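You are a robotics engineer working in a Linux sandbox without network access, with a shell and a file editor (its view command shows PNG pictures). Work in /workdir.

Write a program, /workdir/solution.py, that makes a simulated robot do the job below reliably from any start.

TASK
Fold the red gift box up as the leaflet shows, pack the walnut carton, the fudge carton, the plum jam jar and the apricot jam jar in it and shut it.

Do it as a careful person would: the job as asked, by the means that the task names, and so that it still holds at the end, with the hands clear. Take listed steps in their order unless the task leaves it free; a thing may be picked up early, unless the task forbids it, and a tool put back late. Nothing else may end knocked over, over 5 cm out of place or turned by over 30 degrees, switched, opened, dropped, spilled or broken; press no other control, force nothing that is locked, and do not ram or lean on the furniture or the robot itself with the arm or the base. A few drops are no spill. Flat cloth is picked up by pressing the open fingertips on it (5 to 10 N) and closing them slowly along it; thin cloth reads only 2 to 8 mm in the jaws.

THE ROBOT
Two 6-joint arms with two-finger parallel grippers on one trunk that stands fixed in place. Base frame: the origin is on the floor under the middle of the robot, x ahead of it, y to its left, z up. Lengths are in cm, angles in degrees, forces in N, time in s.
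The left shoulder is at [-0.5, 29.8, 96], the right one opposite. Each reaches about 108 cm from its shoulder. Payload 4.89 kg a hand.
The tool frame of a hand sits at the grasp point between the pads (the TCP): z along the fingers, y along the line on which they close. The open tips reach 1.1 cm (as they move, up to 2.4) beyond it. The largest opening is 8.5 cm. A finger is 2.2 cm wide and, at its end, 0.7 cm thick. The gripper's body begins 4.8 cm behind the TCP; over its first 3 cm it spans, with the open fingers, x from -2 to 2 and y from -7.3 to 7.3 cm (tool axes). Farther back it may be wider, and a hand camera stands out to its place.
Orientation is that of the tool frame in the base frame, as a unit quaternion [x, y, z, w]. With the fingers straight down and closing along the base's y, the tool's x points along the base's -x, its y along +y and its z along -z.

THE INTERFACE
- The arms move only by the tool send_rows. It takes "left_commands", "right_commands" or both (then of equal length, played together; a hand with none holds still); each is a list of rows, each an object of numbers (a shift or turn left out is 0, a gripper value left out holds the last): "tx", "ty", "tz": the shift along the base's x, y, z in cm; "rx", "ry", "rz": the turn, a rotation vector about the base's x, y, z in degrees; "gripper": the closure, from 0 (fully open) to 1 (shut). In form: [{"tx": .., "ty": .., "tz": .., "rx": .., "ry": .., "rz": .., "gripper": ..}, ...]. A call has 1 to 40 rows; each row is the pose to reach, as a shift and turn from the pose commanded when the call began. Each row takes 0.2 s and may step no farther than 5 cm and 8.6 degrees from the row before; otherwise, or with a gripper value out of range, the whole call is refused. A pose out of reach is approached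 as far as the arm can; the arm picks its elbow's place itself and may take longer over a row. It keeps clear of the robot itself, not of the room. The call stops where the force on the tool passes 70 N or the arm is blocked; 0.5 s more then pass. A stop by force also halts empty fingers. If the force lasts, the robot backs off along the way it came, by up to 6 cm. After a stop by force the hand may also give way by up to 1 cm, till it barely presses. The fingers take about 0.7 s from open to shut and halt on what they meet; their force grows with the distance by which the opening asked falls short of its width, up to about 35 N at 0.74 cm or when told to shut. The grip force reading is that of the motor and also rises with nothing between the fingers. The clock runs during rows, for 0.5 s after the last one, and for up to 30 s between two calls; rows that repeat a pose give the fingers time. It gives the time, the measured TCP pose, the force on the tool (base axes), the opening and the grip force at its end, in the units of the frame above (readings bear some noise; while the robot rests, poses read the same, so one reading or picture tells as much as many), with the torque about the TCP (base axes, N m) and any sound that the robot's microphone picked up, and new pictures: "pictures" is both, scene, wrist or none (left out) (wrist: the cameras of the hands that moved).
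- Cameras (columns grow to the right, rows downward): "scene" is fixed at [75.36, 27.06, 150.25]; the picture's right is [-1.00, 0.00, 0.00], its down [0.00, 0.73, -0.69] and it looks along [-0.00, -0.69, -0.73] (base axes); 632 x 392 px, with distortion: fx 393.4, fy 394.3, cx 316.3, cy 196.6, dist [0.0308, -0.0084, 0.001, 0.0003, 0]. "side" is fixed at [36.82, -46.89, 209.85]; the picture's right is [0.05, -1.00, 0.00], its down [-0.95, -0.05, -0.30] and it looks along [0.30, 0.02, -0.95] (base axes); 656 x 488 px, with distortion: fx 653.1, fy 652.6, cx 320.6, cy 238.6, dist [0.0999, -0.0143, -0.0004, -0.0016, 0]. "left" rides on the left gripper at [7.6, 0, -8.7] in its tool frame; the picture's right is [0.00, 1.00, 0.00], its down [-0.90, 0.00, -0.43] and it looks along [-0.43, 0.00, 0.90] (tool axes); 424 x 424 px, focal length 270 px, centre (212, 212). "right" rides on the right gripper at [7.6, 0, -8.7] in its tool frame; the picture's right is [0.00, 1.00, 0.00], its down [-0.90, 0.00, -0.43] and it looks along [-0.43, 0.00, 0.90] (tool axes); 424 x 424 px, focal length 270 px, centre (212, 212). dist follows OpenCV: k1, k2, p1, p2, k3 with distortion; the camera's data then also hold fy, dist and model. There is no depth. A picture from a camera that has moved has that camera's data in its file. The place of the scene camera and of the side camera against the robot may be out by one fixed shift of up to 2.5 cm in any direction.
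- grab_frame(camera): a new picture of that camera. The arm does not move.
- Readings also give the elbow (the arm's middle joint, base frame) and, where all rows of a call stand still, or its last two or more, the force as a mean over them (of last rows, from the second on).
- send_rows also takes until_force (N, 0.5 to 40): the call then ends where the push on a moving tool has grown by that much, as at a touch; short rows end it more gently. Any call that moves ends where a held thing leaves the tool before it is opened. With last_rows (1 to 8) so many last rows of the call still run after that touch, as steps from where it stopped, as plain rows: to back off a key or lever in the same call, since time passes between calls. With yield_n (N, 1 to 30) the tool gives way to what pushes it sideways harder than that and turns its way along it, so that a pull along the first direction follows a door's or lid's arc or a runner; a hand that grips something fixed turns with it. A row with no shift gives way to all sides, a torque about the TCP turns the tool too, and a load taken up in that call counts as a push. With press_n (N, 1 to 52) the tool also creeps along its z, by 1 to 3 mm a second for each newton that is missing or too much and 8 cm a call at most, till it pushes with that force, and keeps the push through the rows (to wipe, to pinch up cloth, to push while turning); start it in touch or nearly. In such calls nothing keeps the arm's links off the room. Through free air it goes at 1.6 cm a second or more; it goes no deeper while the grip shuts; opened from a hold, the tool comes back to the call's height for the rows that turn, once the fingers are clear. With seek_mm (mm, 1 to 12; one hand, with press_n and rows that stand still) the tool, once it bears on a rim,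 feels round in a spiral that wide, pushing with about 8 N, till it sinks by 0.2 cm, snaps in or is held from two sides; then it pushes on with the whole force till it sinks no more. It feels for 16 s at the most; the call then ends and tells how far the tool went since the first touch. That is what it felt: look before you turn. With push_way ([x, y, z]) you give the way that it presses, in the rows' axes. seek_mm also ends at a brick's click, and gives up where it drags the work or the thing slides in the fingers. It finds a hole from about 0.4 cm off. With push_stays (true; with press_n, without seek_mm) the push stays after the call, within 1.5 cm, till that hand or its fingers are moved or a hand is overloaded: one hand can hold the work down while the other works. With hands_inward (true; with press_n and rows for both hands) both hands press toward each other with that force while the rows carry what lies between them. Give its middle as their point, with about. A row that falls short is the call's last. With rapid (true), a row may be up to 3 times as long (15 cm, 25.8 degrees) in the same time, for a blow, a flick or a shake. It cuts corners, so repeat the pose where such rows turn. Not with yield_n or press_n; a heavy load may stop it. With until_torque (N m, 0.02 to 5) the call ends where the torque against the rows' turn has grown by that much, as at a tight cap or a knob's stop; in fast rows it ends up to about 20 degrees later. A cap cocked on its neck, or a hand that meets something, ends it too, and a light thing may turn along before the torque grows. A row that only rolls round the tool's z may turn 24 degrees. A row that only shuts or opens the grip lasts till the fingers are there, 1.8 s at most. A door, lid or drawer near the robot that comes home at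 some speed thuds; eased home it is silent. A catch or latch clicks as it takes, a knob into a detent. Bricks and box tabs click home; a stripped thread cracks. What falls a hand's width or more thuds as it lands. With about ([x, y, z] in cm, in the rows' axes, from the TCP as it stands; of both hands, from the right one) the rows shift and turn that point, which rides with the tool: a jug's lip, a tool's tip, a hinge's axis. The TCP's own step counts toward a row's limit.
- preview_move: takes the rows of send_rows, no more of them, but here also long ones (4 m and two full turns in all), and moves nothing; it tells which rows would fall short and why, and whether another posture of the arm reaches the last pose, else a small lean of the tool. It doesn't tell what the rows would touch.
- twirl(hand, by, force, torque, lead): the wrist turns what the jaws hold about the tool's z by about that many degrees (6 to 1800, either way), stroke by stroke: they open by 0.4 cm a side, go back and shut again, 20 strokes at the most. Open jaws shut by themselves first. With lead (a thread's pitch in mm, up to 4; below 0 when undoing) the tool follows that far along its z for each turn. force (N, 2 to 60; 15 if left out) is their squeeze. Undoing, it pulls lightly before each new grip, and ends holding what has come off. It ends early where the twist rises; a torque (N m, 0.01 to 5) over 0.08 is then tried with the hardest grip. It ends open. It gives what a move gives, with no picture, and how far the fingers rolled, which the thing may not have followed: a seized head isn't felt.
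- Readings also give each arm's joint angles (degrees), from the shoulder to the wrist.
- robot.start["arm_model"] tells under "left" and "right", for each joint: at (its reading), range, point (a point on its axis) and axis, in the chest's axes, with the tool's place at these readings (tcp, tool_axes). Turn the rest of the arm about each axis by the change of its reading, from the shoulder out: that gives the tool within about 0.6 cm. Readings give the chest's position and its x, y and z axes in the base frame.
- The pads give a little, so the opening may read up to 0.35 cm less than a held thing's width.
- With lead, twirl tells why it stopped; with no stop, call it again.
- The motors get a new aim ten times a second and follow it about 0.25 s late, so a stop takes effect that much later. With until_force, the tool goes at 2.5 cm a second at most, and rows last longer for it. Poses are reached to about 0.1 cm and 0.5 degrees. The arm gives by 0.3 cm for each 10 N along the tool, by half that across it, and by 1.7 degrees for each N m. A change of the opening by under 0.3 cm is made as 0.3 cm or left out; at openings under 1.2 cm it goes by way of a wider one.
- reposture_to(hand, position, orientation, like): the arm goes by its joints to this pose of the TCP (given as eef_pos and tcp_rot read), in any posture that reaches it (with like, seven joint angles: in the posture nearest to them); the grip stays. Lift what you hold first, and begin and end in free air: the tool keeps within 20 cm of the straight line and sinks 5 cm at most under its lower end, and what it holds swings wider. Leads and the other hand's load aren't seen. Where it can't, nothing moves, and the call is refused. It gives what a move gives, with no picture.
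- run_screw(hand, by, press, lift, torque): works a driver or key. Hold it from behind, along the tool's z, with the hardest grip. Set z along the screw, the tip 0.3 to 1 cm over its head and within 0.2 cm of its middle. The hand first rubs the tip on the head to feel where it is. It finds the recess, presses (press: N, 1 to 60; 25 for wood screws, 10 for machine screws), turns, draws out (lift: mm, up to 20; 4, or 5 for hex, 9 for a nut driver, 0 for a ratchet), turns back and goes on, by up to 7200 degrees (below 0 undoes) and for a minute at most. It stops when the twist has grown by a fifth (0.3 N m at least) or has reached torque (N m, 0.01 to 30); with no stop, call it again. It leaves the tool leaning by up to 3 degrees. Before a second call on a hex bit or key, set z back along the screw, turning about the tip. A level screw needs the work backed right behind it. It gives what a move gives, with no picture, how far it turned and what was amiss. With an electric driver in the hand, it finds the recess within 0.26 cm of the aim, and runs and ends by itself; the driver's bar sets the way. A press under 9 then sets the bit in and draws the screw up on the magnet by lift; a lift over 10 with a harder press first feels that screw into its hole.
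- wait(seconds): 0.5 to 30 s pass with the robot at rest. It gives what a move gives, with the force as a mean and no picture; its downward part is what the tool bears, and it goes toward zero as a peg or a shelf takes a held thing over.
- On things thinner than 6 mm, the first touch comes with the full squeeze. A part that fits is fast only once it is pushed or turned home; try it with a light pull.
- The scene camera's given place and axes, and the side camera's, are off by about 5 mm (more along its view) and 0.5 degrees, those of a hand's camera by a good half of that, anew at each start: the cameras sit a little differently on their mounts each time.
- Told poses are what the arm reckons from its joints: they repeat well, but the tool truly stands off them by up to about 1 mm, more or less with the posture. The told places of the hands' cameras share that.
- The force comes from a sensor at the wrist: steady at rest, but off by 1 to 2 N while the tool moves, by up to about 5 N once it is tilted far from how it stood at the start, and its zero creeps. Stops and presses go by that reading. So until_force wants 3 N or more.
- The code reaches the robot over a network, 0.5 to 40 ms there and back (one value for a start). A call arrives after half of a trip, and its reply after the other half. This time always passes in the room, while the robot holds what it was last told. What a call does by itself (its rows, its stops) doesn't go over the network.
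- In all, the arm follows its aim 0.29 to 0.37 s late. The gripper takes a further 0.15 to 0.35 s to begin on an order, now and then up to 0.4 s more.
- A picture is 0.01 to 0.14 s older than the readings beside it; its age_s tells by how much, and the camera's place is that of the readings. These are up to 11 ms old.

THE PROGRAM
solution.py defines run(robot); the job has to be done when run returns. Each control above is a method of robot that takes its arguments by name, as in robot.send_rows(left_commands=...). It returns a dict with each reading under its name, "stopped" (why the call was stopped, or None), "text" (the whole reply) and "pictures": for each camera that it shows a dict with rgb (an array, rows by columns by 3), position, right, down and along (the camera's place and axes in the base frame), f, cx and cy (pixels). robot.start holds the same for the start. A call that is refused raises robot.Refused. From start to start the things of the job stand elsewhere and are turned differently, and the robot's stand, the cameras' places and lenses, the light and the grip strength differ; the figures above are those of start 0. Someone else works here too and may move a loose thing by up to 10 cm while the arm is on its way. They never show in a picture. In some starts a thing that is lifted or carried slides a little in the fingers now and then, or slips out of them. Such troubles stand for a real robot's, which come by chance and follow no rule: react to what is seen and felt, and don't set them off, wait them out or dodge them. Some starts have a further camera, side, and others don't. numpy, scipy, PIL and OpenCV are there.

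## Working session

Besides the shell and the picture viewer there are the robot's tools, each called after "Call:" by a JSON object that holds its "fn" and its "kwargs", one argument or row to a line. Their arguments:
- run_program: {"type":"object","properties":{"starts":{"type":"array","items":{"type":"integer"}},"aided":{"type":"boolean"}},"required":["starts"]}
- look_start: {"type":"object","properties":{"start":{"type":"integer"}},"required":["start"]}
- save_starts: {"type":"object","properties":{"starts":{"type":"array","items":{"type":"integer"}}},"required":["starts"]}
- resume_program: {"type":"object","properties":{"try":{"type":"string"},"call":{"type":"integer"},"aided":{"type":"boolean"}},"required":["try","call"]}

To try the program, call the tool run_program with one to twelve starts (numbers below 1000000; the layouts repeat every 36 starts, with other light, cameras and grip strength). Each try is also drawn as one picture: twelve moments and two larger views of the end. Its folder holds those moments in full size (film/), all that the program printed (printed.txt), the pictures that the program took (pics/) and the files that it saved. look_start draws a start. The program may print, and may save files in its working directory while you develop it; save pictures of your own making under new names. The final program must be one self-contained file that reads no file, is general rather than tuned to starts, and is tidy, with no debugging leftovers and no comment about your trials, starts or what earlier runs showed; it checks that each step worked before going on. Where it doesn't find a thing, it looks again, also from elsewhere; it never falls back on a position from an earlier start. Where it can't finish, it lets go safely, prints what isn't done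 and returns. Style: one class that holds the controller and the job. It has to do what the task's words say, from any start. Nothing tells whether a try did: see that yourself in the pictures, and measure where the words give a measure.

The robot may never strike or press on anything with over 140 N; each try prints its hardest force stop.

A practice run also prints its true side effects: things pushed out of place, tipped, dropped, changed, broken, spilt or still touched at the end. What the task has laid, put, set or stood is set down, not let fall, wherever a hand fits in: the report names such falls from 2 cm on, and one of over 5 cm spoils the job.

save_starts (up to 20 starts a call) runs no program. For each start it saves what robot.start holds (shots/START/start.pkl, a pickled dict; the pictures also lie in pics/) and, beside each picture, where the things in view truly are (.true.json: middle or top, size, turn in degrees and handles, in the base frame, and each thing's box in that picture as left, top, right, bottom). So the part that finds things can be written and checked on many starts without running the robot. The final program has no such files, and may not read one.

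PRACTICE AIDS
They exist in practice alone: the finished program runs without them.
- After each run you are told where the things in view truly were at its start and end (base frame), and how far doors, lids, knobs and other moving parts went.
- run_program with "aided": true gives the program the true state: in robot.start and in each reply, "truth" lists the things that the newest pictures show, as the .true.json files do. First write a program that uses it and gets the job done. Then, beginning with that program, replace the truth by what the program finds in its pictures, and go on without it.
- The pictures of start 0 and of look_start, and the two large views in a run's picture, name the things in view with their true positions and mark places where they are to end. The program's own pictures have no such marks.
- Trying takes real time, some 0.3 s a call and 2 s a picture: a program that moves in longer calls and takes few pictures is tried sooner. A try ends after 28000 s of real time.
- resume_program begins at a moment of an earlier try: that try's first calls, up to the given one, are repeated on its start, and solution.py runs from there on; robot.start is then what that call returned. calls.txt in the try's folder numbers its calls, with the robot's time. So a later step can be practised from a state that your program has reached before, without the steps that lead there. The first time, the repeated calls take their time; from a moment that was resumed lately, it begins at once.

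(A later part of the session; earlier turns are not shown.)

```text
truly, at the start (base frame, cm): red gift box middle [77.8, -34.7, 74.1], turned -98.0 degrees; walnut carton middle [87.1, -6.3, 75.1], turned -88.0 degrees; red gift box inside top [78.2, -34.7, 74.3], turned -98.0 degrees; fudge carton middle [91.0, -54.7, 75.1], turned -119.0 degrees; plum jam jar middle [71.5, 1.4, 76.0], turned -68.0 degrees; apricot jam jar middle [66.5, -56.8, 76.0], turned -117.0 degrees; red gift box right front ear middle [66.8, -45.4, 74.1], turned to -0.0 degrees (shut 90.0, open 0.0); jar lid middle [72.5, 12.0, 75.3], turned 0.0 degrees; red gift box right inner wall middle [74.8, -54.8, 74.1], turned to 0.0 degrees (shut 90.0, open 0.0); red gift box left front ear middle [70.4, -21.2, 74.1], turned to -0.0 degrees (shut 90.0, open 0.0); red gift box right wall top middle [75.3, -51.3, 74.1], turned to 0.0 degrees (shut 90.0, open 0.0); red gift box right outer wall middle [75.8, -47.7, 74.1], turned to 0.0 degrees (shut 90.0, open 0.0); airlock cap middle [83.5, 8.5, 74.8], turned 0.0 degrees; red gift box left inner wall middle [80.8, -14.5, 74.1], turned to 0.0 degrees (shut 90.0, open 0.0); red gift box front wall middle [68.5, -33.3, 74.1], turned to 0.0 degrees (shut 90.0, open 0.0); red gift box left wall top middle [80.3, -18.1, 74.1], turned to 0.0 degrees (shut 90.0, open 0.0)
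truly, at the end (base frame, cm): red gift box middle [73.3, -21.9, 74.1], turned -91.0 degrees; walnut carton middle [73.6, -16.7, 75.4], turned -90.0 degrees; red gift box inside top [73.7, -21.9, 74.3], turned -91.0 degrees; fudge carton middle [74.2, -27.1, 75.4], turned -86.0 degrees; plum jam jar middle [76.6, -22.0, 76.3], turned -100.0 degrees; apricot jam jar middle [71.4, -21.8, 76.3], turned -117.0 degrees; sauerkraut jar middle [77.5, 27.0, 80.2], turned -90.0 degrees; jar lid middle [72.5, 12.0, 75.3], turned 0.0 degrees; red gift box right wall top middle [73.2, -31.4, 80.7], turned to 91.6 degrees (shut 90.0, open 0.0); red gift box right front ear middle [69.8, -31.4, 77.4], turned to 89.5 degrees (shut 90.0, open 0.0); red gift box right outer wall middle [73.2, -31.8, 77.5], turned to 89.6 degrees (shut 90.0, open 0.0); red gift box right lid wing middle [73.3, -30.7, 78.1], turned to 89.1 degrees (shut 90.0, open 0.0); red gift box right inner wall middle [73.2, -31.1, 77.5], turned to 87.8 degrees (shut 90.0, open 0.0); red gift box right back ear middle [76.6, -31.5, 77.3], turned to 89.6 degrees (shut 90.0, open 0.0); airlock float middle [83.5, 15.5, 75.7], turned 0.0 degrees; red gift box lid middle [73.4, -21.9, 80.5], turned to 91.1 degrees (shut 90.0, open 0.0)
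truly, parts that move: red gift box right front ear turns from 90 (shut) to 0 (open) degrees: -0 at the start, -0 to 112.9 on the way, 89.5 at the end; red gift box right inner wall turns from 90 (shut) to 0 (open) degrees: 0 at the start, 0 to 105.6 on the way, 87.8 at the end; red gift box left front ear turns from 90 (shut) to 0 (open) degrees: -0 at the start, -0 to 107.2 on the way, 89.5 at the end; red gift box right wall top turns from 90 (shut) to 0 (open) degrees: 0 at the start, -0.1 to 99.5 on the way, 91.6 at the end; red gift box right outer wall turns from 90 (shut) to 0 (open) degrees: 0 at the start, -0.1 to 104.5 on the way, 89.6 at the end; red gift box left inner wall turns from 90 (shut) to 0 (open) degrees: 0 at the start, 0 to 105.7 on the way, 86.8 at the end; red gift box front wall turns from 90 (shut) to 0 (open) degrees: 0 at the start, 0 to 105.1 on the way, 89.2 at the end; red gift box left wall top turns from 90 (shut) to 0 (open) degrees: 0 at the start, -0.1 to 99.4 on the way, 93.4 at the end
The gift box is folded, packed and shut.

start 249: the program ran to its end; ended at 1005 s after 558 calls; force stops 1, the hardest at 70 N; side effects: none; picture: runs/087_start249/film.png
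truly, at the start (base frame, cm): red gift box middle [74.1, -33.9, 74.1], turned -83.0 degrees; walnut carton middle [98.5, -9.4, 75.1], turned -105.0 degrees; red gift box inside top [74.5, -33.8, 74.3], turned -83.0 degrees; fudge carton middle [89.9, -57.5, 75.1], turned -68.0 degrees; plum jam jar middle [82.8, 2.1, 76.0], turned -104.0 degrees; apricot jam jar middle [71.2, -61.0, 76.0], turned -96.0 degrees; red gift box right front ear middle [66.3, -47.2, 74.1], turned to -0.0 degrees (shut 90.0, open 0.0); stoneware weight middle [70.5, 41.0, 75.4], turned 0.0 degrees; red gift box right inner wall middle [76.6, -54.1, 74.1], turned to 0.0 degrees (shut 90.0, open 0.0); red gift box right wall top middle [76.1, -50.5, 74.1], turned to 0.0 degrees (shut 90.0, open 0.0); red gift box front wall middle [64.7, -35.0, 74.1], turned to 0.0 degrees (shut 90.0, open 0.0); red gift box right outer wall middle [75.7, -46.9, 74.1], turned to 0.0 degrees (shut 90.0, open 0.0); airlock body middle [81.5, 41.0, 77.7], turned 0.0 degrees; sauerkraut jar middle [77.5, 27.0, 80.2], turned -90.0 degrees
truly, at the end (base frame, cm): red gift box middle [73.1, -21.9, 74.1], turned -92.0 degrees; walnut carton middle [73.3, -16.6, 75.4], turned -90.0 degrees; red gift box inside top [73.5, -21.9, 74.3], turned -92.0 degrees; fudge carton middle [73.6, -27.2, 75.4], turned -91.0 degrees; plum jam jar middle [76.5, -21.9, 76.3], turned -134.0 degrees; apricot jam jar middle [71.2, -21.8, 76.3], turned -98.0 degrees; sauerkraut jar middle [77.5, 27.0, 80.2], turned -90.0 degrees; jar lid middle [72.5, 12.0, 75.3], turned 0.0 degrees; red gift box right wall top middle [72.8, -31.4, 80.8], turned to 90.2 degrees (shut 90.0, open 0.0); red gift box right front ear middle [69.4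, -31.3, 77.4], turned to 89.5 degrees (shut 90.0, open 0.0); red gift box right outer wall middle [72.8, -31.8, 77.5], turned to 89.6 degrees (shut 90.0, open 0.0); red gift box right lid wing middle [72.9, -30.6, 78.1], turned to 89.1 degrees (shut 90.0, open 0.0); red gift box right inner wall middle [72.8, -31.0, 77.5], turned to 89.2 degrees (shut 90.0, open 0.0); red gift box right back ear middle [76.2, -31.5, 77.3], turned to 89.6 degrees (shut 90.0, open 0.0); airlock float middle [83.5, 15.5, 75.7], turned 0.0 degrees; red gift box lid middle [73.1, -21.9, 80.5], turned to 91.1 degrees (shut 90.0, open 0.0)
truly, parts that move: red gift box right front ear turns from 90 (shut) to 0 (open) degrees: -0 at the start, -0 to 156.3 on the way, 89.5 at the end; red gift box right inner wall turns from 90 (shut) to 0 (open) degrees: 0 at the start, -14.3 to 109.6 on the way, 89.2 at the end; red gift box right wall top turns from 90 (shut) to 0 (open) degrees: 0 at the start, -2.6 to 99.3 on the way, 90.2 at the end; red gift box front wall turns from 90 (shut) to 0 (open) degrees: 0 at the start, 0 to 105.4 on the way, 89.3 at the end; red gift box right outer wall turns from 90 (shut) to 0 (open) degrees: 0 at the start, -0.1 to 118.4 on the way, 89.6 at the end; red gift box right back ear turns from 90 (shut) to 0 (open) degrees: 0 at the start, 0 to 134.6 on the way, 89.6 at the end; red gift box left front ear turns from 90 (shut) to 0 (open) degrees: -0 at the start, -0 to 114.8 on the way, 89.5 at the end; red gift box left inner wall turns from 90 (shut) to 0 (open) degrees: 0 at the start, 0 to 108.4 on the way, 85.9 at the end
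The gift box is folded, packed and shut.

start 250: the program ran to its end; ended at 958 s after 531 calls; force stops 0; side effects: none; picture: runs/087_start250/film.png
truly, at the start (base frame, cm): red gift box middle [74.3, -34.9, 74.1], turned -86.0 degrees; walnut carton middle [91.6, -14.2, 75.1], turned -76.0 degrees; red gift box inside top [74.7, -34.9, 74.3], turned -86.0 degrees; fudge carton middle [89.5, -54.9, 75.1], turned -83.0 degrees; plum jam jar middle [68.1, -1.1, 76.0], turned -83.0 degrees; apricot jam jar middle [81.6, -61.8, 76.0], turned -70.0 degrees; jar lid middle [72.5, 12.0, 75.3], turned 0.0 degrees; red gift box right front ear middle [65.9, -47.8, 74.1], turned to -0.0 degrees (shut 90.0, open 0.0); red gift box front wall middle [64.9, -35.6, 74.1], turned to 0.0 degrees (shut 90.0, open 0.0); red gift box right outer wall middle [75.3, -48.1, 74.1], turned to 0.0 degrees (shut 90.0, open 0.0); red gift box right wall top middle [75.5, -51.7, 74.1], turned to 0.0 degrees (shut 90.0, open 0.0); red gift box right inner wall middle [75.8, -55.3, 74.1], turned to 0.0 degrees (shut 90.0, open 0.0); red gift box left inner wall middle [72.8, -14.6, 74.1], turned to 0.0 degrees (shut 90.0, open 0.0); sauerkraut jar middle [77.5, 27.0, 80.2], turned -90.0 degrees; airlock cap middle [83.5, 8.5, 74.8], turned 0.0 degrees; airlock float middle [83.5, 15.5, 75.7], turned 0.0 degrees
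truly, at the end (base frame, cm): red gift box middle [73.3, -21.9, 74.1], turned -91.0 degrees; walnut carton middle [73.1, -16.8, 75.4], turned -90.0 degrees; red gift box inside top [73.7, -21.9, 74.3], turned -91.0 degrees; fudge carton middle [73.6, -27.2, 75.4], turned -90.0 degrees; plum jam jar middle [76.6, -22.0, 76.3], turned -115.0 degrees; apricot jam jar middle [70.8, -21.9, 76.3], turned -71.0 degrees; sauerkraut jar middle [77.5, 27.0, 80.2], turned -90.0 degrees; jar lid middle [72.5, 12.0, 75.3], turned 0.0 degrees; red gift box right wall top middle [73.2, -31.4, 80.7], turned to 91.7 degrees (shut 90.0, open 0.0); red gift box right front ear middle [69.7, -31.4, 77.4], turned to 89.5 degrees (shut 90.0, open 0.0); red gift box right outer wall middle [73.2, -31.8, 77.5], turned to 89.6 degrees (shut 90.0, open 0.0); red gift box right lid wing middle [73.2, -30.7, 78.1], turned to 89.1 degrees (shut 90.0, open 0.0); red gift box right inner wall middle [73.2, -31.1, 77.5], turned to 87.7 degrees (shut 90.0, open 0.0); red gift box right back ear middle [76.5, -31.5, 77.3], turned to 89.6 degrees (shut 90.0, open 0.0); airlock float middle [83.5, 15.5, 75.7], turned 0.0 degrees; red gift box lid middle [73.3, -21.9, 80.5], turned to 91.1 degrees (shut 90.0, open 0.0)
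truly, parts that move: red gift box right front ear turns from 90 (shut) to 0 (open) degrees: -0 at the start, -0 to 110 on the way, 89.5 at the end; red gift box front wall turns from 90 (shut) to 0 (open) degrees: 0 at the start, 0 to 105.5 on the way, 89.2 at the end; red gift box right outer wall turns from 90 (shut) to 0 (open) degrees: 0 at the start, 0 to 101.9 on the way, 89.6 at the end; red gift box right wall top turns from 90 (shut) to 0 (open) degrees: 0 at the start, -0.1 to 94.5 on the way, 91.7 at the end; red gift box right inner wall turns from 90 (shut) to 0 (open) degrees: 0 at the start, 0 to 106 on the way, 87.7 at the end; red gift box left inner wall turns from 90 (shut) to 0 (open) degrees: 0 at the start, 0 to 107.9 on the way, 85.7 at the end; red gift box left wall top turns from 90 (shut) to 0 (open) degrees: 0 at the start, -5.1 to 99.4 on the way, 94.7 at the end; red gift box left outer wall turns from 90 (shut) to 0 (open) degrees: 0 at the start, -0.1 to 103 on the way, 89.6 at the end
The gift box is folded, packed and shut.

start 251: the program ran to its end; ended at 1036 s after 559 calls; force stops 0; side effects: none; picture: runs/087_start251/film.png
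truly, at the start (base frame, cm): red gift box middle [76.5, -30.5, 74.1], turned -91.0 degrees; walnut carton middle [93.0, -10.4, 75.1], turned -122.0 degrees; red gift box inside top [76.9, -30.5, 74.3], turned -91.0 degrees; fudge carton middle [91.7, -56.7, 75.1], turned -79.0 degrees; plum jam jar middle [65.7, -12.0, 76.0], turned -70.0 degrees; apricot jam jar middle [67.1, -55.3, 76.0], turned -75.0 degrees; red gift box left front ear middle [67.4, -18.1, 74.1], turned to -0.0 degrees (shut 90.0, open 0.0); red gift box right front ear middle [66.9, -42.6, 74.1], turned to -0.0 degrees (shut 90.0, open 0.0); red gift box right inner wall middle [76.1, -50.8, 74.1], turned to 0.0 degrees (shut 90.0, open 0.0); red gift box left inner wall middle [76.8, -10.1, 74.1], turned to 0.0 degrees (shut 90.0, open 0.0); jar lid middle [72.5, 12.0, 75.3], turned 0.0 degrees; red gift box right wall top middle [76.2, -47.3, 74.1], turned to 0.0 degrees (shut 90.0, open 0.0); red gift box left wall top middle [76.8, -13.7, 74.1], turned to 0.0 degrees (shut 90.0, open 0.0); red gift box left outer wall middle [76.7, -17.3, 74.1], turned to 0.0 degrees (shut 90.0, open 0.0); red gift box right outer wall middle [76.2, -43.6, 74.1], turned to 0.0 degrees (shut 90.0, open 0.0); red gift box front wall middle [67.0, -30.3, 74.1], turned to 0.0 degrees (shut 90.0, open 0.0)
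truly, at the end (base frame, cm): red gift box middle [73.4, -22.2, 74.1], turned -91.0 degrees; walnut carton middle [73.4, -17.1, 75.4], turned -90.0 degrees; red gift box inside top [73.8, -22.2, 74.3], turned -91.0 degrees; fudge carton middle [73.8, -27.4, 75.4], turned -90.0 degrees; plum jam jar middle [76.7, -22.3, 76.3], turned -97.0 degrees; apricot jam jar middle [71.1, -22.2, 76.3], turned -78.0 degrees; sauerkraut jar middle [77.5, 27.0, 80.2], turned -90.0 degrees; jar lid middle [72.5, 12.0, 75.3], turned 0.0 degrees; red gift box right wall top middle [73.2, -31.7, 80.7], turned to 91.3 degrees (shut 90.0, open 0.0); stoneware weight middle [70.5, 41.0, 75.4], turned 0.0 degrees; red gift box right front ear middle [69.7, -31.6, 77.4], turned to 89.5 degrees (shut 90.0, open 0.0); red gift box right outer wall middle [73.2, -32.0, 77.5], turned to 89.6 degrees (shut 90.0, open 0.0); red gift box right lid wing middle [73.2, -30.9, 78.1], turned to 89.1 degrees (shut 90.0, open 0.0); red gift box right inner wall middle [73.2, -31.3, 77.5], turned to 88.0 degrees (shut 90.0, open 0.0); red gift box right back ear middle [76.5, -31.8, 77.3], turned to 89.6 degrees (shut 90.0, open 0.0); airlock body middle [81.5, 41.0, 77.7], turned 0.0 degrees
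truly, parts that move: red gift box left front ear turns from 90 (shut) to 0 (open) degrees: -0 at the start, -0 to 107.3 on the way, 89.5 at the end; red gift box right front ear turns from 90 (shut) to 0 (open) degrees: -0 at the start, -0 to 106 on the way, 89.5 at the end; red gift box right inner wall turns from 90 (shut) to 0 (open) degrees: 0 at the start, 0 to 116.2 on the way, 88 at the end; red gift box left inner wall turns from 90 (shut) to 0 (open) degrees: 0 at the start, 0 to 110.2 on the way, 85.9 at the end; red gift box right wall top turns from 90 (shut) to 0 (open) degrees: 0 at the start, -0.1 to 94.7 on the way, 91.3 at the end; red gift box left wall top turns from 90 (shut) to 0 (open) degrees: 0 at the start, -0.5 to 99 on the way, 94.4 at the end; red gift box left outer wall turns from 90 (shut) to 0 (open) degrees: 0 at the start, -0.1 to 100.7 on the way, 89.6 at the end; red gift box right outer wall turns from 90 (shut) to 0 (open) degrees: 0 at the start, 0 to 99.6 on the way, 89.6 at the end
The gift box is folded, packed and shut.

start 252: the program ran to its end; ended at 942 s after 538 calls; force stops 0; side effects: none; picture: runs/087_start252/film.png
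truly, at the start (base frame, cm): red gift box middle [74.7, -34.1, 74.1], turned -83.0 degrees; walnut carton middle [88.1, -9.5, 75.1], turned -63.0 degrees; red gift box inside top [75.1, -34.0, 74.3], turned -83.0 degrees; fudge carton middle [88.9, -53.5, 75.1], turned -94.0 degrees; plum jam jar middle [70.1, -4.7, 76.0], turned -65.0 degrees; apricot jam jar middle [82.2, -64.0, 76.0], turned -72.0 degrees; red gift box right front ear middle [67.0, -47.4, 74.1], turned to -0.0 degrees (shut 90.0, open 0.0); red gift box left inner wall middle [72.0, -13.9, 74.1], turned to 0.0 degrees (shut 90.0, open 0.0); red gift box left front ear middle [63.8, -23.1, 74.1], turned to -0.0 degrees (shut 90.0, open 0.0); red gift box left wall top middle [72.5, -17.4, 74.1], turned to 0.0 degrees (shut 90.0, open 0.0); jar lid middle [72.5, 12.0, 75.3], turned 0.0 degrees; red gift box left outer wall middle [73.0, -21.0, 74.1], turned to 0.0 degrees (shut 90.0, open 0.0); red gift box front wall middle [65.3, -35.3, 74.1], turned to 0.0 degrees (shut 90.0, open 0.0); red gift box right wall top middle [76.9, -50.7, 74.1], turned to 0.0 degrees (shut 90.0, open 0.0); red gift box right inner wall middle [77.3, -54.3, 74.1], turned to 0.0 degrees (shut 90.0, open 0.0); red gift box right outer wall middle [76.4, -47.1, 74.1], turned to 0.0 degrees (shut 90.0, open 0.0)
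truly, at the end (base frame, cm): red gift box middle [73.3, -22.0, 74.1], turned -90.0 degrees; walnut carton middle [73.4, -16.7, 75.4], turned -90.0 degrees; red gift box inside top [73.7, -22.0, 74.3], turned -90.0 degrees; fudge carton middle [73.7, -27.4, 75.4], turned -87.0 degrees; plum jam jar middle [76.6, -22.1, 76.3], turned -98.0 degrees; apricot jam jar middle [70.9, -22.1, 76.3], turned -72.0 degrees; jar lid middle [72.5, 12.0, 75.3], turned 0.0 degrees; red gift box right wall top middle [73.3, -31.6, 80.7], turned to 91.7 degrees (shut 90.0, open 0.0); red gift box right front ear middle [69.8, -31.5, 77.4], turned to 89.5 degrees (shut 90.0, open 0.0); red gift box right outer wall middle [73.3, -31.9, 77.5], turned to 89.6 degrees (shut 90.0, open 0.0); red gift box right lid wing middle [73.3, -30.8, 78.1], turned to 89.1 degrees (shut 90.0, open 0.0); red gift box right inner wall middle [73.3, -31.2, 77.5], turned to 87.6 degrees (shut 90.0, open 0.0); red gift box right back ear middle [76.6, -31.5, 77.3], turned to 89.6 degrees (shut 90.0, open 0.0); red gift box lid middle [73.3, -22.0, 80.5], turned to 91.1 degrees (shut 90.0, open 0.0); red gift box front wall middle [67.1, -22.0, 77.4], turned to 89.2 degrees (shut 90.0, open 0.0); red gift box tuck flap middle [67.4, -22.0, 77.3], turned to 88.5 degrees (shut 90.0, open 0.0)
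truly, parts that move: red gift box right front ear turns from 90 (shut) to 0 (open) degrees: -0 at the start, -0 to 110.4 on the way, 89.5 at the end; red gift box left inner wall turns from 90 (shut) to 0 (open) degrees: 0 at the start, 0 to 105.2 on the way, 85.6 at the end; red gift box left front ear turns from 90 (shut) to 0 (open) degrees: -0 at the start, -0 to 110.8 on the way, 89.5 at the end; red gift box left wall top turns from 90 (shut) to 0 (open) degrees: 0 at the start, -0.3 to 99.5 on the way, 94.8 at the end; red gift box left outer wall turns from 90 (shut) to 0 (open) degrees: 0 at the start, -0.1 to 102.9 on the way, 89.6 at the end; red gift box front wall turns from 90 (shut) to 0 (open) degrees: 0 at the start, 0 to 105.3 on the way, 89.2 at the end; red gift box right wall top turns from 90 (shut) to 0 (open) degrees: 0 at the start, 0 to 99.4 on the way, 91.7 at the end; red gift box right inner wall turns from 90 (shut) to 0 (open) degrees: 0 at the start, 0 to 106.5 on the way, 87.6 at the end
The gift box is folded, packed and shut.

start 253: the program ran to its end; ended at 1022 s after 585 calls; force stops 1, the hardest at 70 N; side effects: none; picture: runs/087_start253/film.png
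truly, at the start (base frame, cm): red gift box middle [78.1, -35.3, 74.1], turned -93.0 degrees; walnut carton middle [90.9, -12.5, 75.1], turned -84.0 degrees; red gift box inside top [78.5, -35.3, 74.3], turned -93.0 degrees; fudge carton middle [92.4, -55.1, 75.1], turned -116.0 degrees; plum jam jar middle [78.6, -1.0, 76.0], turned -121.0 degrees; apricot jam jar middle [71.3, -61.2, 76.0], turned -62.0 degrees; jar lid middle [72.5, 12.0, 75.3], turned 0.0 degrees; red gift box right front ear middle [68.1, -46.9, 74.1], turned to -0.0 degrees (shut 90.0, open 0.0); red gift box front wall middle [68.7, -34.7, 74.1], turned to 0.0 degrees (shut 90.0, open 0.0); red gift box left front ear middle [69.5, -22.5, 74.1], turned to -0.0 degrees (shut 90.0, open 0.0); red gift box left inner wall middle [79.3, -14.9, 74.1], turned to 0.0 degrees (shut 90.0, open 0.0); airlock cap middle [83.5, 8.5, 74.8], turned 0.0 degrees; red gift box left wall top middle [79.1, -18.5, 74.1], turned to 0.0 degrees (shut 90.0, open 0.0); red gift box left outer wall middle [78.9, -22.1, 74.1], turned to 0.0 degrees (shut 90.0, open 0.0); airlock float middle [83.5, 15.5, 75.7], turned 0.0 degrees; red gift box right outer wall middle [77.3, -48.4, 74.1], turned to 0.0 degrees (shut 90.0, open 0.0)
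truly, at the end (base frame, cm): red gift box middle [73.1, -22.0, 74.1], turned -90.0 degrees; walnut carton middle [73.1, -16.7, 75.4], turned -91.0 degrees; red gift box inside top [73.5, -22.0, 74.3], turned -90.0 degrees; fudge carton middle [73.3, -27.2, 75.4], turned -89.0 degrees; plum jam jar middle [76.4, -22.0, 76.3], turned -149.0 degrees; apricot jam jar middle [70.6, -22.0, 76.3], turned -62.0 degrees; sauerkraut jar middle [77.5, 27.0, 80.2], turned -90.0 degrees; jar lid middle [72.5, 12.0, 75.3], turned 0.0 degrees; red gift box right wall top middle [73.1, -31.5, 80.8], turned to 88.5 degrees (shut 90.0, open 0.0); stoneware weight middle [70.5, 41.0, 75.4], turned 0.0 degrees; red gift box right front ear middle [69.6, -31.5, 77.4], turned to 89.5 degrees (shut 90.0, open 0.0); red gift box right outer wall middle [73.1, -31.9, 77.5], turned to 89.6 degrees (shut 90.0, open 0.0); red gift box right lid wing middle [73.1, -30.7, 78.1], turned to 89.1 degrees (shut 90.0, open 0.0); red gift box right inner wall middle [73.1, -31.1, 77.5], turned to 90.9 degrees (shut 90.0, open 0.0); red gift box right back ear middle [76.4, -31.5, 77.3], turned to 89.6 degrees (shut 90.0, open 0.0); airlock body middle [81.5, 41.0, 77.7], turned 0.0 degrees
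truly, parts that move: red gift box right front ear turns from 90 (shut) to 0 (open) degrees: -0 at the start, -0 to 111 on the way, 89.5 at the end; red gift box front wall turns from 90 (shut) to 0 (open) degrees: 0 at the start, 0 to 105.2 on the way, 89.3 at the end; red gift box left front ear turns from 90 (shut) to 0 (open) degrees: -0 at the start, -0 to 111.8 on the way, 89.5 at the end; red gift box left inner wall turns from 90 (shut) to 0 (open) degrees: 0 at the start, 0 to 109.2 on the way, 85.9 at the end; red gift box left wall top turns from 90 (shut) to 0 (open) degrees: 0 at the start, -0.1 to 99.6 on the way, 94.5 at the end; red gift box left outer wall turns from 90 (shut) to 0 (open) degrees: 0 at the start, -0.1 to 103.4 on the way, 89.6 at the end; red gift box right outer wall turns from 90 (shut) to 0 (open) degrees: 0 at the start, -0.1 to 102.6 on the way, 89.6 at the end; red gift box right inner wall turns from 90 (shut) to 0 (open) degrees: 0 at the start, 0 to 109.8 on the way, 90.9 at the end
The gift box is folded, packed and shut.
```

```bash
cd /workdir; ls runs/087_start249/film | head -20; grep -nvE "^[0-9]+ [0-9.]+ s (send_rows|grab_frame|wait|preview_move)$" runs/087_start249/calls.txt runs/087_start253/calls.txt | cut -c1-250 | head -40
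python3 - <<'E'
from PIL import Image, ImageDraw
ims=[]
for s in (242,247,251,253):
    im=Image.open(f'/workdir/runs/087_start{s}/film.png').convert('RGB'); w,h=im.size
    c=im.crop((0,600,640,1000)); ImageDraw.Draw(c).text((5,5),str(s),fill=(255,255,0)); ims.append(c)
o=Image.new('RGB',(1280,800))
for i,c in enumerate(ims): o.paste(c,((i%2)*640,(i//2)*400))
o.save('/workdir/view/ends_087.png')
E
```

```text
00_0s.png
01_39s.png
02_78s.png
03_115s.png
04_160s.png
05_225s.png
06_357s.png
07_495s.png
08_651s.png
09_767s.png
10_902s.png
11_1005s.png
```

View /workdir/view/ends_087.png

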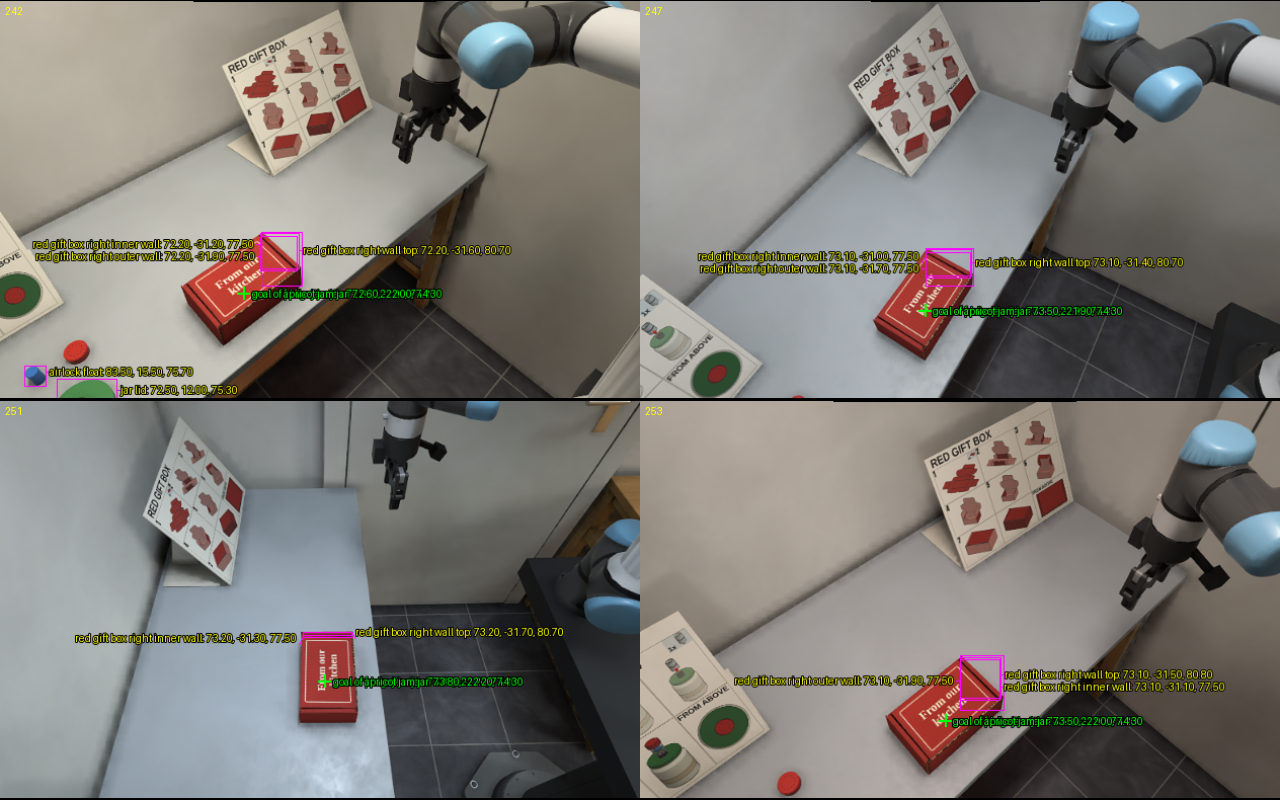

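Call:
{"fn": "run_program", "kwargs": {
  "starts": [254,255,256,257,258,259,260,261,262,263,264,265]
}}

```text
start 254: the program ran to its end; ended at 1033 s after 561 calls; force stops 1, the hardest at 70 N; side effects: none; picture: runs/088_start254/film.png
truly, at the start (base frame, cm): red gift box middle [78.1, -29.1, 74.1], turned -95.0 degrees; walnut carton middle [92.2, -5.5, 75.1], turned -89.0 degrees; red gift box inside top [78.5, -29.1, 74.3], turned -95.0 degrees; fudge carton middle [87.1, -53.8, 75.1], turned -62.0 degrees; plum jam jar middle [64.5, -2.2, 76.0], turned -94.0 degrees; apricot jam jar middle [70.2, -59.9, 76.0], turned -107.0 degrees; red gift box right front ear middle [67.7, -40.4, 74.1], turned to -0.0 degrees (shut 90.0, open 0.0); red gift box front wall middle [68.8, -28.2, 74.1], turned to 0.0 degrees (shut 90.0, open 0.0); jar lid middle [72.5, 12.0, 75.3], turned 0.0 degrees; red gift box right outer wall middle [76.9, -42.2, 74.1], turned to 0.0 degrees (shut 90.0, open 0.0); red gift box right wall top middle [76.6, -45.8, 74.1], turned to 0.0 degrees (shut 90.0, open 0.0); red gift box left front ear middle [70.0, -16.0, 74.1], turned to -0.0 degrees (shut 90.0, open 0.0); red gift box right inner wall middle [76.3, -49.3, 74.1], turned to 0.0 degrees (shut 90.0, open 0.0); red gift box left inner wall middle [80.0, -8.8, 74.1], turned to 0.0 degrees (shut 90.0, open 0.0); airlock cap middle [83.5, 8.5, 74.8], turned 0.0 degrees; red gift box left wall top middle [79.7, -12.3, 74.1], turned to 0.0 degrees (shut 90.0, open 0.0)
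truly, at the end (base frame, cm): red gift box middle [73.5, -22.0, 74.1], turned -89.0 degrees; walnut carton middle [73.3, -16.9, 75.4], turned -88.0 degrees; red gift box inside top [73.9, -22.0, 74.3], turned -89.0 degrees; fudge carton middle [73.8, -27.2, 75.4], turned -89.0 degrees; plum jam jar middle [76.9, -22.0, 76.3], turned -124.0 degrees; apricot jam jar middle [70.9, -22.1, 76.3], turned -106.0 degrees; sauerkraut jar middle [77.5, 27.0, 80.2], turned -90.0 degrees; jar lid middle [72.5, 12.0, 75.3], turned 0.0 degrees; red gift box right wall top middle [73.6, -31.5, 80.7], turned to 90.8 degrees (shut 90.0, open 0.0); stoneware weight middle [70.5, 41.0, 75.4], turned 0.0 degrees; red gift box right front ear middle [70.2, -31.6, 77.4], turned to 89.5 degrees (shut 90.0, open 0.0); red gift box right outer wall middle [73.6, -31.9, 77.5], turned to 89.6 degrees (shut 90.0, open 0.0); red gift box right lid wing middle [73.7, -30.7, 78.1], turned to 89.1 degrees (shut 90.0, open 0.0); red gift box right inner wall middle [73.6, -31.1, 77.5], turned to 88.6 degrees (shut 90.0, open 0.0); red gift box right back ear middle [77.0, -31.5, 77.3], turned to 89.6 degrees (shut 90.0, open 0.0); airlock body middle [81.5, 41.0, 77.7], turned 0.0 degrees
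truly, parts that move: red gift box right front ear turns from 90 (shut) to 0 (open) degrees: -0 at the start, -0 to 107.7 on the way, 89.5 at the end; red gift box front wall turns from 90 (shut) to 0 (open) degrees: 0 at the start, 0 to 105.4 on the way, 89.3 at the end; red gift box right outer wall turns from 90 (shut) to 0 (open) degrees: 0 at the start, 0 to 100.6 on the way, 89.6 at the end; red gift box right wall top turns from 90 (shut) to 0 (open) degrees: 0 at the start, -0.1 to 99.3 on the way, 90.8 at the end; red gift box left front ear turns from 90 (shut) to 0 (open) degrees: -0 at the start, -0 to 107.2 on the way, 89.5 at the end; red gift box right inner wall turns from 90 (shut) to 0 (open) degrees: 0 at the start, 0 to 108.8 on the way, 88.6 at the end; red gift box left inner wall turns from 90 (shut) to 0 (open) degrees: 0 at the start, 0 to 109.1 on the way, 85.6 at the end; red gift box left wall top turns from 90 (shut) to 0 (open) degrees: 0 at the start, -0.1 to 99.4 on the way, 94.8 at the end
The gift box is folded, packed and shut.

start 255: the program ran to its end; ended at 148 s after 122 calls; force stops 0; side effects: none; picture: runs/088_start255/film.png
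truly, at the start (base frame, cm): red gift box middle [80.0, -30.9, 74.1], turned -91.0 degrees; walnut carton middle [101.9, -11.8, 75.1], turned -87.0 degrees; red gift box inside top [80.4, -30.9, 74.3], turned -91.0 degrees; fudge carton middle [91.0, -53.1, 75.1], turned -90.0 degrees; plum jam jar middle [70.9, -0.2, 76.0], turned -69.0 degrees; apricot jam jar middle [73.4, -59.3, 76.0], turned -103.0 degrees; red gift box right front ear middle [70.6, -43.0, 74.1], turned to -0.0 degrees (shut 90.0, open 0.0); red gift box right wall top middle [79.8, -47.7, 74.1], turned to 0.0 degrees (shut 90.0, open 0.0); red gift box right outer wall middle [79.9, -44.0, 74.1], turned to 0.0 degrees (shut 90.0, open 0.0); red gift box right inner wall middle [79.8, -51.2, 74.1], turned to 0.0 degrees (shut 90.0, open 0.0); red gift box front wall middle [70.6, -30.8, 74.1], turned to 0.0 degrees (shut 90.0, open 0.0); jar lid middle [72.5, 12.0, 75.3], turned 0.0 degrees; red gift box right back ear middle [89.2, -43.2, 74.1], turned to 0.0 degrees (shut 90.0, open 0.0); red gift box left front ear middle [70.8, -18.5, 74.1], turned to -0.0 degrees (shut 90.0, open 0.0); red gift box back wall middle [89.5, -31.0, 74.1], turned to -0.0 degrees (shut 90.0, open 0.0); red gift box left inner wall middle [80.2, -10.5, 74.1], turned to 0.0 degrees (shut 90.0, open 0.0)
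truly, at the end (base frame, cm): red gift box middle [80.0, -30.9, 74.1], turned -91.0 degrees; walnut carton middle [109.0, -8.6, 75.1], turned -79.0 degrees; red gift box inside top [80.4, -30.9, 74.3], turned -91.0 degrees; fudge carton middle [91.0, -53.1, 75.1], turned -90.0 degrees; plum jam jar middle [73.9, -78.1, 76.0], turned -99.0 degrees; apricot jam jar middle [64.9, -78.0, 76.0], turned -103.0 degrees; red gift box right front ear middle [70.6, -43.0, 74.1], turned to -0.0 degrees (shut 90.0, open 0.0); jar lid middle [72.5, 12.0, 75.3], turned 0.0 degrees; red gift box right inner wall middle [79.8, -51.2, 74.1], turned to 0.0 degrees (shut 90.0, open 0.0); red gift box right wall top middle [79.8, -47.7, 74.1], turned to 0.0 degrees (shut 90.0, open 0.0); red gift box right outer wall middle [79.9, -44.0, 74.1], turned to 0.0 degrees (shut 90.0, open 0.0); red gift box front wall middle [70.6, -30.8, 74.1], turned to 0.0 degrees (shut 90.0, open 0.0); airlock float middle [83.5, 15.5, 75.7], turned 0.0 degrees; airlock cap middle [83.5, 8.5, 74.8], turned 0.0 degrees; red gift box right back ear middle [89.2, -43.2, 74.1], turned to 0.0 degrees (shut 90.0, open 0.0)
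truly, parts that move: red gift box right front ear turns from 90 (shut) to 0 (open) degrees: -0 at the start, -0 to -0 on the way, -0 at the end; red gift box right wall top turns from 90 (shut) to 0 (open) degrees: 0 at the start, 0 to 0 on the way, 0 at the end; red gift box right outer wall turns from 90 (shut) to 0 (open) degrees: 0 at the start, 0 to 0 on the way, 0 at the end; red gift box right inner wall turns from 90 (shut) to 0 (open) degrees: 0 at the start, 0 to 0 on the way, 0 at the end; red gift box front wall turns from 90 (shut) to 0 (open) degrees: 0 at the start, 0 to 0 on the way, 0 at the end; red gift box right back ear turns from 90 (shut) to 0 (open) degrees: 0 at the start, 0 to 0 on the way, 0 at the end; red gift box left front ear turns from 90 (shut) to 0 (open) degrees: -0 at the start, -0 to -0 on the way, -0 at the end; red gift box back wall turns from 90 (shut) to 0 (open) degrees: -0 at the start, -0 to -0 on the way, -0 at the end
Stopped: could not put the walnut carton aside: the walnut carton is out of reach. Not done: clearing the work place, folding the box up, packing, shutting the box, taking the hands away.

start 256: the program ran to its end; ended at 1018 s after 556 calls; force stops 0; side effects: none; picture: runs/088_start256/film.png
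truly, at the start (base frame, cm): red gift box middle [73.2, -34.9, 74.1], turned -96.0 degrees; walnut carton middle [86.1, -5.4, 75.1], turned -87.0 degrees; red gift box inside top [73.6, -34.9, 74.3], turned -96.0 degrees; fudge carton middle [89.4, -58.7, 75.1], turned -84.0 degrees; plum jam jar middle [82.0, 1.7, 76.0], turned -76.0 degrees; apricot jam jar middle [67.7, -60.7, 76.0], turned -97.0 degrees; red gift box right front ear middle [62.6, -46.1, 74.1], turned to -0.0 degrees (shut 90.0, open 0.0); red gift box front wall middle [63.8, -33.9, 74.1], turned to 0.0 degrees (shut 90.0, open 0.0); red gift box right wall top middle [71.4, -51.6, 74.1], turned to 0.0 degrees (shut 90.0, open 0.0); red gift box right outer wall middle [71.8, -48.0, 74.1], turned to 0.0 degrees (shut 90.0, open 0.0); red gift box right inner wall middle [71.1, -55.2, 74.1], turned to 0.0 degrees (shut 90.0, open 0.0); jar lid middle [72.5, 12.0, 75.3], turned 0.0 degrees; red gift box left front ear middle [65.2, -21.7, 74.1], turned to -0.0 degrees (shut 90.0, open 0.0); red gift box left inner wall middle [75.3, -14.6, 74.1], turned to 0.0 degrees (shut 90.0, open 0.0); red gift box left wall top middle [74.9, -18.2, 74.1], turned to 0.0 degrees (shut 90.0, open 0.0); red gift box right back ear middle [81.2, -48.1, 74.1], turned to 0.0 degrees (shut 90.0, open 0.0)
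truly, at the end (base frame, cm): red gift box middle [73.2, -22.1, 74.1], turned -91.0 degrees; walnut carton middle [73.1, -17.0, 75.4], turned -90.0 degrees; red gift box inside top [73.6, -22.1, 74.3], turned -91.0 degrees; fudge carton middle [73.1, -27.4, 75.4], turned -90.0 degrees; plum jam jar middle [76.1, -22.2, 76.3], turned -100.0 degrees; apricot jam jar middle [70.4, -22.1, 76.3], turned -98.0 degrees; sauerkraut jar middle [77.5, 27.0, 80.2], turned -90.0 degrees; red gift box right wall top middle [73.1, -31.6, 80.7], turned to 91.6 degrees (shut 90.0, open 0.0); jar lid middle [72.5, 12.0, 75.3], turned 0.0 degrees; red gift box right front ear middle [69.6, -31.6, 77.4], turned to 89.5 degrees (shut 90.0, open 0.0); red gift box right outer wall middle [73.1, -32.0, 77.5], turned to 89.6 degrees (shut 90.0, open 0.0); red gift box right lid wing middle [73.1, -30.8, 78.1], turned to 89.1 degrees (shut 90.0, open 0.0); red gift box right inner wall middle [73.1, -31.2, 77.5], turned to 87.8 degrees (shut 90.0, open 0.0); red gift box right back ear middle [76.4, -31.7, 77.3], turned to 89.6 degrees (shut 90.0, open 0.0); airlock float middle [83.5, 15.5, 75.7], turned 0.0 degrees; red gift box lid middle [73.2, -22.1, 80.5], turned to 91.1 degrees (shut 90.0, open 0.0)
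truly, parts that move: red gift box right front ear turns from 90 (shut) to 0 (open) degrees: -0 at the start, -0 to 109.3 on the way, 89.5 at the end; red gift box front wall turns from 90 (shut) to 0 (open) degrees: 0 at the start, 0 to 106.6 on the way, 89.2 at the end; red gift box right wall top turns from 90 (shut) to 0 (open) degrees: 0 at the start, 0 to 99.4 on the way, 91.6 at the end; red gift box right outer wall turns from 90 (shut) to 0 (open) degrees: 0 at the start, -0.1 to 101.8 on the way, 89.6 at the end; red gift box right inner wall turns from 90 (shut) to 0 (open) degrees: 0 at the start, 0 to 110.3 on the way, 87.8 at the end; red gift box left front ear turns from 90 (shut) to 0 (open) degrees: -0 at the start, -0 to 111.7 on the way, 89.5 at the end; red gift box left inner wall turns from 90 (shut) to 0 (open) degrees: 0 at the start, 0 to 108.9 on the way, 85.6 at the end; red gift box left wall top turns from 90 (shut) to 0 (open) degrees: 0 at the start, -0.2 to 99.4 on the way, 94.7 at the end
The gift box is folded, packed and shut.

start 257: the program ran to its end; ended at 1025 s after 566 calls; force stops 1, the hardest at 70 N; side effects: none; picture: runs/088_start257/film.png
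truly, at the start (base frame, cm): red gift box middle [78.5, -32.7, 74.1], turned -84.0 degrees; walnut carton middle [93.6, -10.3, 75.1], turned -119.0 degrees; red gift box inside top [78.9, -32.7, 74.3], turned -84.0 degrees; fudge carton middle [91.9, -55.1, 75.1], turned -90.0 degrees; plum jam jar middle [67.6, -5.0, 76.0], turned -73.0 degrees; apricot jam jar middle [76.8, -60.6, 76.0], turned -111.0 degrees; red gift box right front ear middle [70.6, -45.9, 74.1], turned to -0.0 degrees (shut 90.0, open 0.0); jar lid middle [72.5, 12.0, 75.3], turned 0.0 degrees; red gift box front wall middle [69.1, -33.7, 74.1], turned to 0.0 degrees (shut 90.0, open 0.0); sauerkraut jar middle [77.5, 27.0, 80.2], turned -90.0 degrees; red gift box left inner wall middle [76.3, -12.5, 74.1], turned to 0.0 degrees (shut 90.0, open 0.0); red gift box right outer wall middle [79.9, -45.8, 74.1], turned to 0.0 degrees (shut 90.0, open 0.0); red gift box right wall top middle [80.3, -49.4, 74.1], turned to 0.0 degrees (shut 90.0, open 0.0); airlock cap middle [83.5, 8.5, 74.8], turned 0.0 degrees; red gift box right inner wall middle [80.7, -53.0, 74.1], turned to 0.0 degrees (shut 90.0, open 0.0); airlock float middle [83.5, 15.5, 75.7], turned 0.0 degrees
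truly, at the end (base frame, cm): red gift box middle [73.3, -22.7, 74.1], turned -90.0 degrees; walnut carton middle [73.2, -17.5, 75.4], turned -89.0 degrees; red gift box inside top [73.7, -22.7, 74.3], turned -90.0 degrees; fudge carton middle [73.6, -27.9, 75.4], turned -90.0 degrees; plum jam jar middle [76.5, -22.6, 76.3], turned -101.0 degrees; apricot jam jar middle [70.8, -22.7, 76.3], turned -115.0 degrees; sauerkraut jar middle [77.5, 27.0, 80.2], turned -90.0 degrees; red gift box right wall top middle [73.4, -32.2, 80.7], turned to 91.3 degrees (shut 90.0, open 0.0); jar lid middle [72.5, 12.0, 75.3], turned 0.0 degrees; red gift box right front ear middle [69.9, -32.3, 77.4], turned to 89.5 degrees (shut 90.0, open 0.0); red gift box right outer wall middle [73.4, -32.6, 77.5], turned to 89.6 degrees (shut 90.0, open 0.0); red gift box right lid wing middle [73.4, -31.5, 78.1], turned to 89.1 degrees (shut 90.0, open 0.0); red gift box right inner wall middle [73.4, -31.9, 77.5], turned to 88.1 degrees (shut 90.0, open 0.0); red gift box right back ear middle [76.7, -32.2, 77.3], turned to 89.6 degrees (shut 90.0, open 0.0); red gift box front wall middle [67.1, -22.8, 77.4], turned to 89.3 degrees (shut 90.0, open 0.0); red gift box lid middle [73.4, -22.7, 80.5], turned to 91.2 degrees (shut 90.0, open 0.0)
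truly, parts that move: red gift box right front ear turns from 90 (shut) to 0 (open) degrees: -0 at the start, -0 to 109.9 on the way, 89.5 at the end; red gift box front wall turns from 90 (shut) to 0 (open) degrees: 0 at the start, 0 to 104.3 on the way, 89.3 at the end; red gift box left inner wall turns from 90 (shut) to 0 (open) degrees: 0 at the start, 0 to 106.3 on the way, 87.7 at the end; red gift box right outer wall turns from 90 (shut) to 0 (open) degrees: 0 at the start, -0.1 to 101.9 on the way, 89.6 at the end; red gift box right wall top turns from 90 (shut) to 0 (open) degrees: 0 at the start, -0.1 to 99.4 on the way, 91.3 at the end; red gift box right inner wall turns from 90 (shut) to 0 (open) degrees: 0 at the start, 0 to 110.2 on the way, 88.1 at the end; red gift box left wall top turns from 90 (shut) to 0 (open) degrees: 0 at the start, -0.1 to 99.4 on the way, 92.4 at the end; red gift box left outer wall turns from 90 (shut) to 0 (open) degrees: 0 at the start, -0.1 to 101.6 on the way, 89.6 at the end
The gift box is folded, packed and shut.

start 258: the program ran to its end; ended at 144 s after 115 calls; force stops 0; side effects: none; picture: runs/088_start258/film.png
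truly, at the start (base frame, cm): red gift box middle [73.1, -28.2, 74.1], turned -84.0 degrees; walnut carton middle [94.4, -4.4, 75.1], turned -111.0 degrees; red gift box inside top [73.5, -28.2, 74.3], turned -84.0 degrees; fudge carton middle [87.0, -54.7, 75.1], turned -95.0 degrees; plum jam jar middle [81.7, -1.4, 76.0], turned -57.0 degrees; apricot jam jar middle [68.1, -57.8, 76.0], turned -58.0 degrees; jar lid middle [72.5, 12.0, 75.3], turned 0.0 degrees; red gift box left inner wall middle [71.0, -8.0, 74.1], turned to 0.0 degrees (shut 90.0, open 0.0); red gift box right front ear middle [65.1, -41.4, 74.1], turned to -0.0 degrees (shut 90.0, open 0.0); red gift box left wall top middle [71.4, -11.5, 74.1], turned to 0.0 degrees (shut 90.0, open 0.0); red gift box left front ear middle [62.6, -17.0, 74.1], turned to -0.0 degrees (shut 90.0, open 0.0); sauerkraut jar middle [77.5, 27.0, 80.2], turned -90.0 degrees; red gift box left outer wall middle [71.8, -15.2, 74.1], turned to 0.0 degrees (shut 90.0, open 0.0); airlock cap middle [83.5, 8.5, 74.8], turned 0.0 degrees; red gift box right inner wall middle [75.2, -48.5, 74.1], turned to 0.0 degrees (shut 90.0, open 0.0); red gift box right wall top middle [74.9, -44.9, 74.1], turned to 0.0 degrees (shut 90.0, open 0.0)
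truly, at the end (base frame, cm): red gift box middle [73.1, -28.2, 74.1], turned -84.0 degrees; walnut carton middle [102.7, -0.6, 75.1], turned -98.0 degrees; red gift box inside top [73.5, -28.2, 74.3], turned -84.0 degrees; fudge carton middle [87.0, -54.7, 75.1], turned -95.0 degrees; plum jam jar middle [74.1, -78.0, 76.0], turned -84.0 degrees; apricot jam jar middle [65.1, -78.0, 76.0], turned -58.0 degrees; red gift box right front ear middle [65.1, -41.4, 74.1], turned to -0.0 degrees (shut 90.0, open 0.0); red gift box right inner wall middle [75.2, -48.5, 74.1], turned to 0.0 degrees (shut 90.0, open 0.0); red gift box right wall top middle [74.9, -44.9, 74.1], turned to 0.0 degrees (shut 90.0, open 0.0); jar lid middle [72.5, 12.0, 75.3], turned 0.0 degrees; red gift box right outer wall middle [74.5, -41.3, 74.1], turned to 0.0 degrees (shut 90.0, open 0.0); red gift box front wall middle [63.8, -29.2, 74.1], turned to 0.0 degrees (shut 90.0, open 0.0); airlock float middle [83.5, 15.5, 75.7], turned 0.0 degrees; red gift box right back ear middle [83.7, -39.5, 74.1], turned to 0.0 degrees (shut 90.0, open 0.0); airlock cap middle [83.5, 8.5, 74.8], turned 0.0 degrees
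truly, parts that move: red gift box left inner wall turns from 90 (shut) to 0 (open) degrees: 0 at the start, 0 to 0 on the way, 0 at the end; red gift box right front ear turns from 90 (shut) to 0 (open) degrees: -0 at the start, -0 to -0 on the way, -0 at the end; red gift box left wall top turns from 90 (shut) to 0 (open) degrees: 0 at the start, 0 to 0 on the way, 0 at the end; red gift box left front ear turns from 90 (shut) to 0 (open) degrees: -0 at the start, -0 to -0 on the way, -0 at the end; red gift box left outer wall turns from 90 (shut) to 0 (open) degrees: 0 at the start, 0 to 0 on the way, 0 at the end; red gift box right inner wall turns from 90 (shut) to 0 (open) degrees: 0 at the start, 0 to 0 on the way, 0 at the end; red gift box right wall top turns from 90 (shut) to 0 (open) degrees: 0 at the start, 0 to 0 on the way, 0 at the end; red gift box right outer wall turns from 90 (shut) to 0 (open) degrees: 0 at the start, 0 to 0 on the way, 0 at the end
Stopped: could not put the walnut carton aside: the walnut carton is out of reach. Not done: clearing the work place, folding the box up, packing, shutting the box, taking the hands away.

start 259: the program ran to its end; ended at 1051 s after 562 calls; force stops 1, the hardest at 70 N; side effects: none; picture: runs/088_start259/film.png
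truly, at the start (base frame, cm): red gift box middle [76.2, -26.4, 74.1], turned -94.0 degrees; walnut carton middle [96.9, -8.5, 75.1], turned -69.0 degrees; red gift box inside top [76.6, -26.4, 74.3], turned -94.0 degrees; fudge carton middle [86.7, -54.2, 75.1], turned -106.0 degrees; plum jam jar middle [85.6, -0.2, 76.0], turned -119.0 degrees; apricot jam jar middle [77.5, -59.4, 76.0], turned -98.0 degrees; red gift box right front ear middle [66.0, -37.9, 74.1], turned to -0.0 degrees (shut 90.0, open 0.0); red gift box right inner wall middle [74.7, -46.7, 74.1], turned to 0.0 degrees (shut 90.0, open 0.0); red gift box right wall top middle [75.0, -43.1, 74.1], turned to 0.0 degrees (shut 90.0, open 0.0); red gift box right outer wall middle [75.2, -39.5, 74.1], turned to 0.0 degrees (shut 90.0, open 0.0); red gift box front wall middle [66.8, -25.7, 74.1], turned to 0.0 degrees (shut 90.0, open 0.0); stoneware weight middle [70.5, 41.0, 75.4], turned 0.0 degrees; red gift box right back ear middle [84.6, -39.3, 74.1], turned to 0.0 degrees (shut 90.0, open 0.0)
truly, at the end (base frame, cm): red gift box middle [73.3, -22.0, 74.1], turned -90.0 degrees; walnut carton middle [73.2, -16.9, 75.4], turned -89.0 degrees; red gift box inside top [73.7, -22.0, 74.3], turned -90.0 degrees; fudge carton middle [73.6, -27.2, 75.4], turned -89.0 degrees; plum jam jar middle [76.5, -22.1, 76.3], turned -144.0 degrees; apricot jam jar middle [70.7, -22.0, 76.3], turned -97.0 degrees; sauerkraut jar middle [77.5, 27.0, 80.2], turned -90.0 degrees; jar lid middle [72.5, 12.0, 75.3], turned 0.0 degrees; red gift box right wall top middle [73.3, -31.5, 80.7], turned to 91.3 degrees (shut 90.0, open 0.0); stoneware weight middle [70.5, 41.0, 75.4], turned 0.0 degrees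; red gift box right front ear middle [69.9, -31.5, 77.4], turned to 89.5 degrees (shut 90.0, open 0.0); red gift box right outer wall middle [73.3, -31.9, 77.5], turned to 89.6 degrees (shut 90.0, open 0.0); red gift box right lid wing middle [73.4, -30.7, 78.1], turned to 89.1 degrees (shut 90.0, open 0.0); red gift box right inner wall middle [73.3, -31.1, 77.5], turned to 88.1 degrees (shut 90.0, open 0.0); red gift box right back ear middle [76.7, -31.5, 77.3], turned to 89.6 degrees (shut 90.0, open 0.0); airlock body middle [81.5, 41.0, 77.7], turned 0.0 degrees
truly, parts that move: red gift box right front ear turns from 90 (shut) to 0 (open) degrees: -0 at the start, -0 to 109 on the way, 89.5 at the end; red gift box right inner wall turns from 90 (shut) to 0 (open) degrees: 0 at the start, 0 to 110.3 on the way, 88.1 at the end; red gift box right wall top turns from 90 (shut) to 0 (open) degrees: 0 at the start, -0.1 to 99.3 on the way, 91.3 at the end; red gift box right outer wall turns from 90 (shut) to 0 (open) degrees: 0 at the start, 0 to 101.4 on the way, 89.6 at the end; red gift box front wall turns from 90 (shut) to 0 (open) degrees: 0 at the start, 0 to 105.1 on the way, 89.2 at the end; red gift box right back ear turns from 90 (shut) to 0 (open) degrees: 0 at the start, 0 to 109.9 on the way, 89.6 at the end; red gift box left outer wall turns from 90 (shut) to 0 (open) degrees: 0 at the start, -0.1 to 102.6 on the way, 89.6 at the end; red gift box left front ear turns from 90 (shut) to 0 (open) degrees: -0 at the start, -0 to 110.5 on the way, 89.5 at the end
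The gift box is folded, packed and shut.

start 260: the program ran to its end; ended at 1011 s after 582 calls; force stops 0; side effects: none; picture: runs/088_start260/film.png
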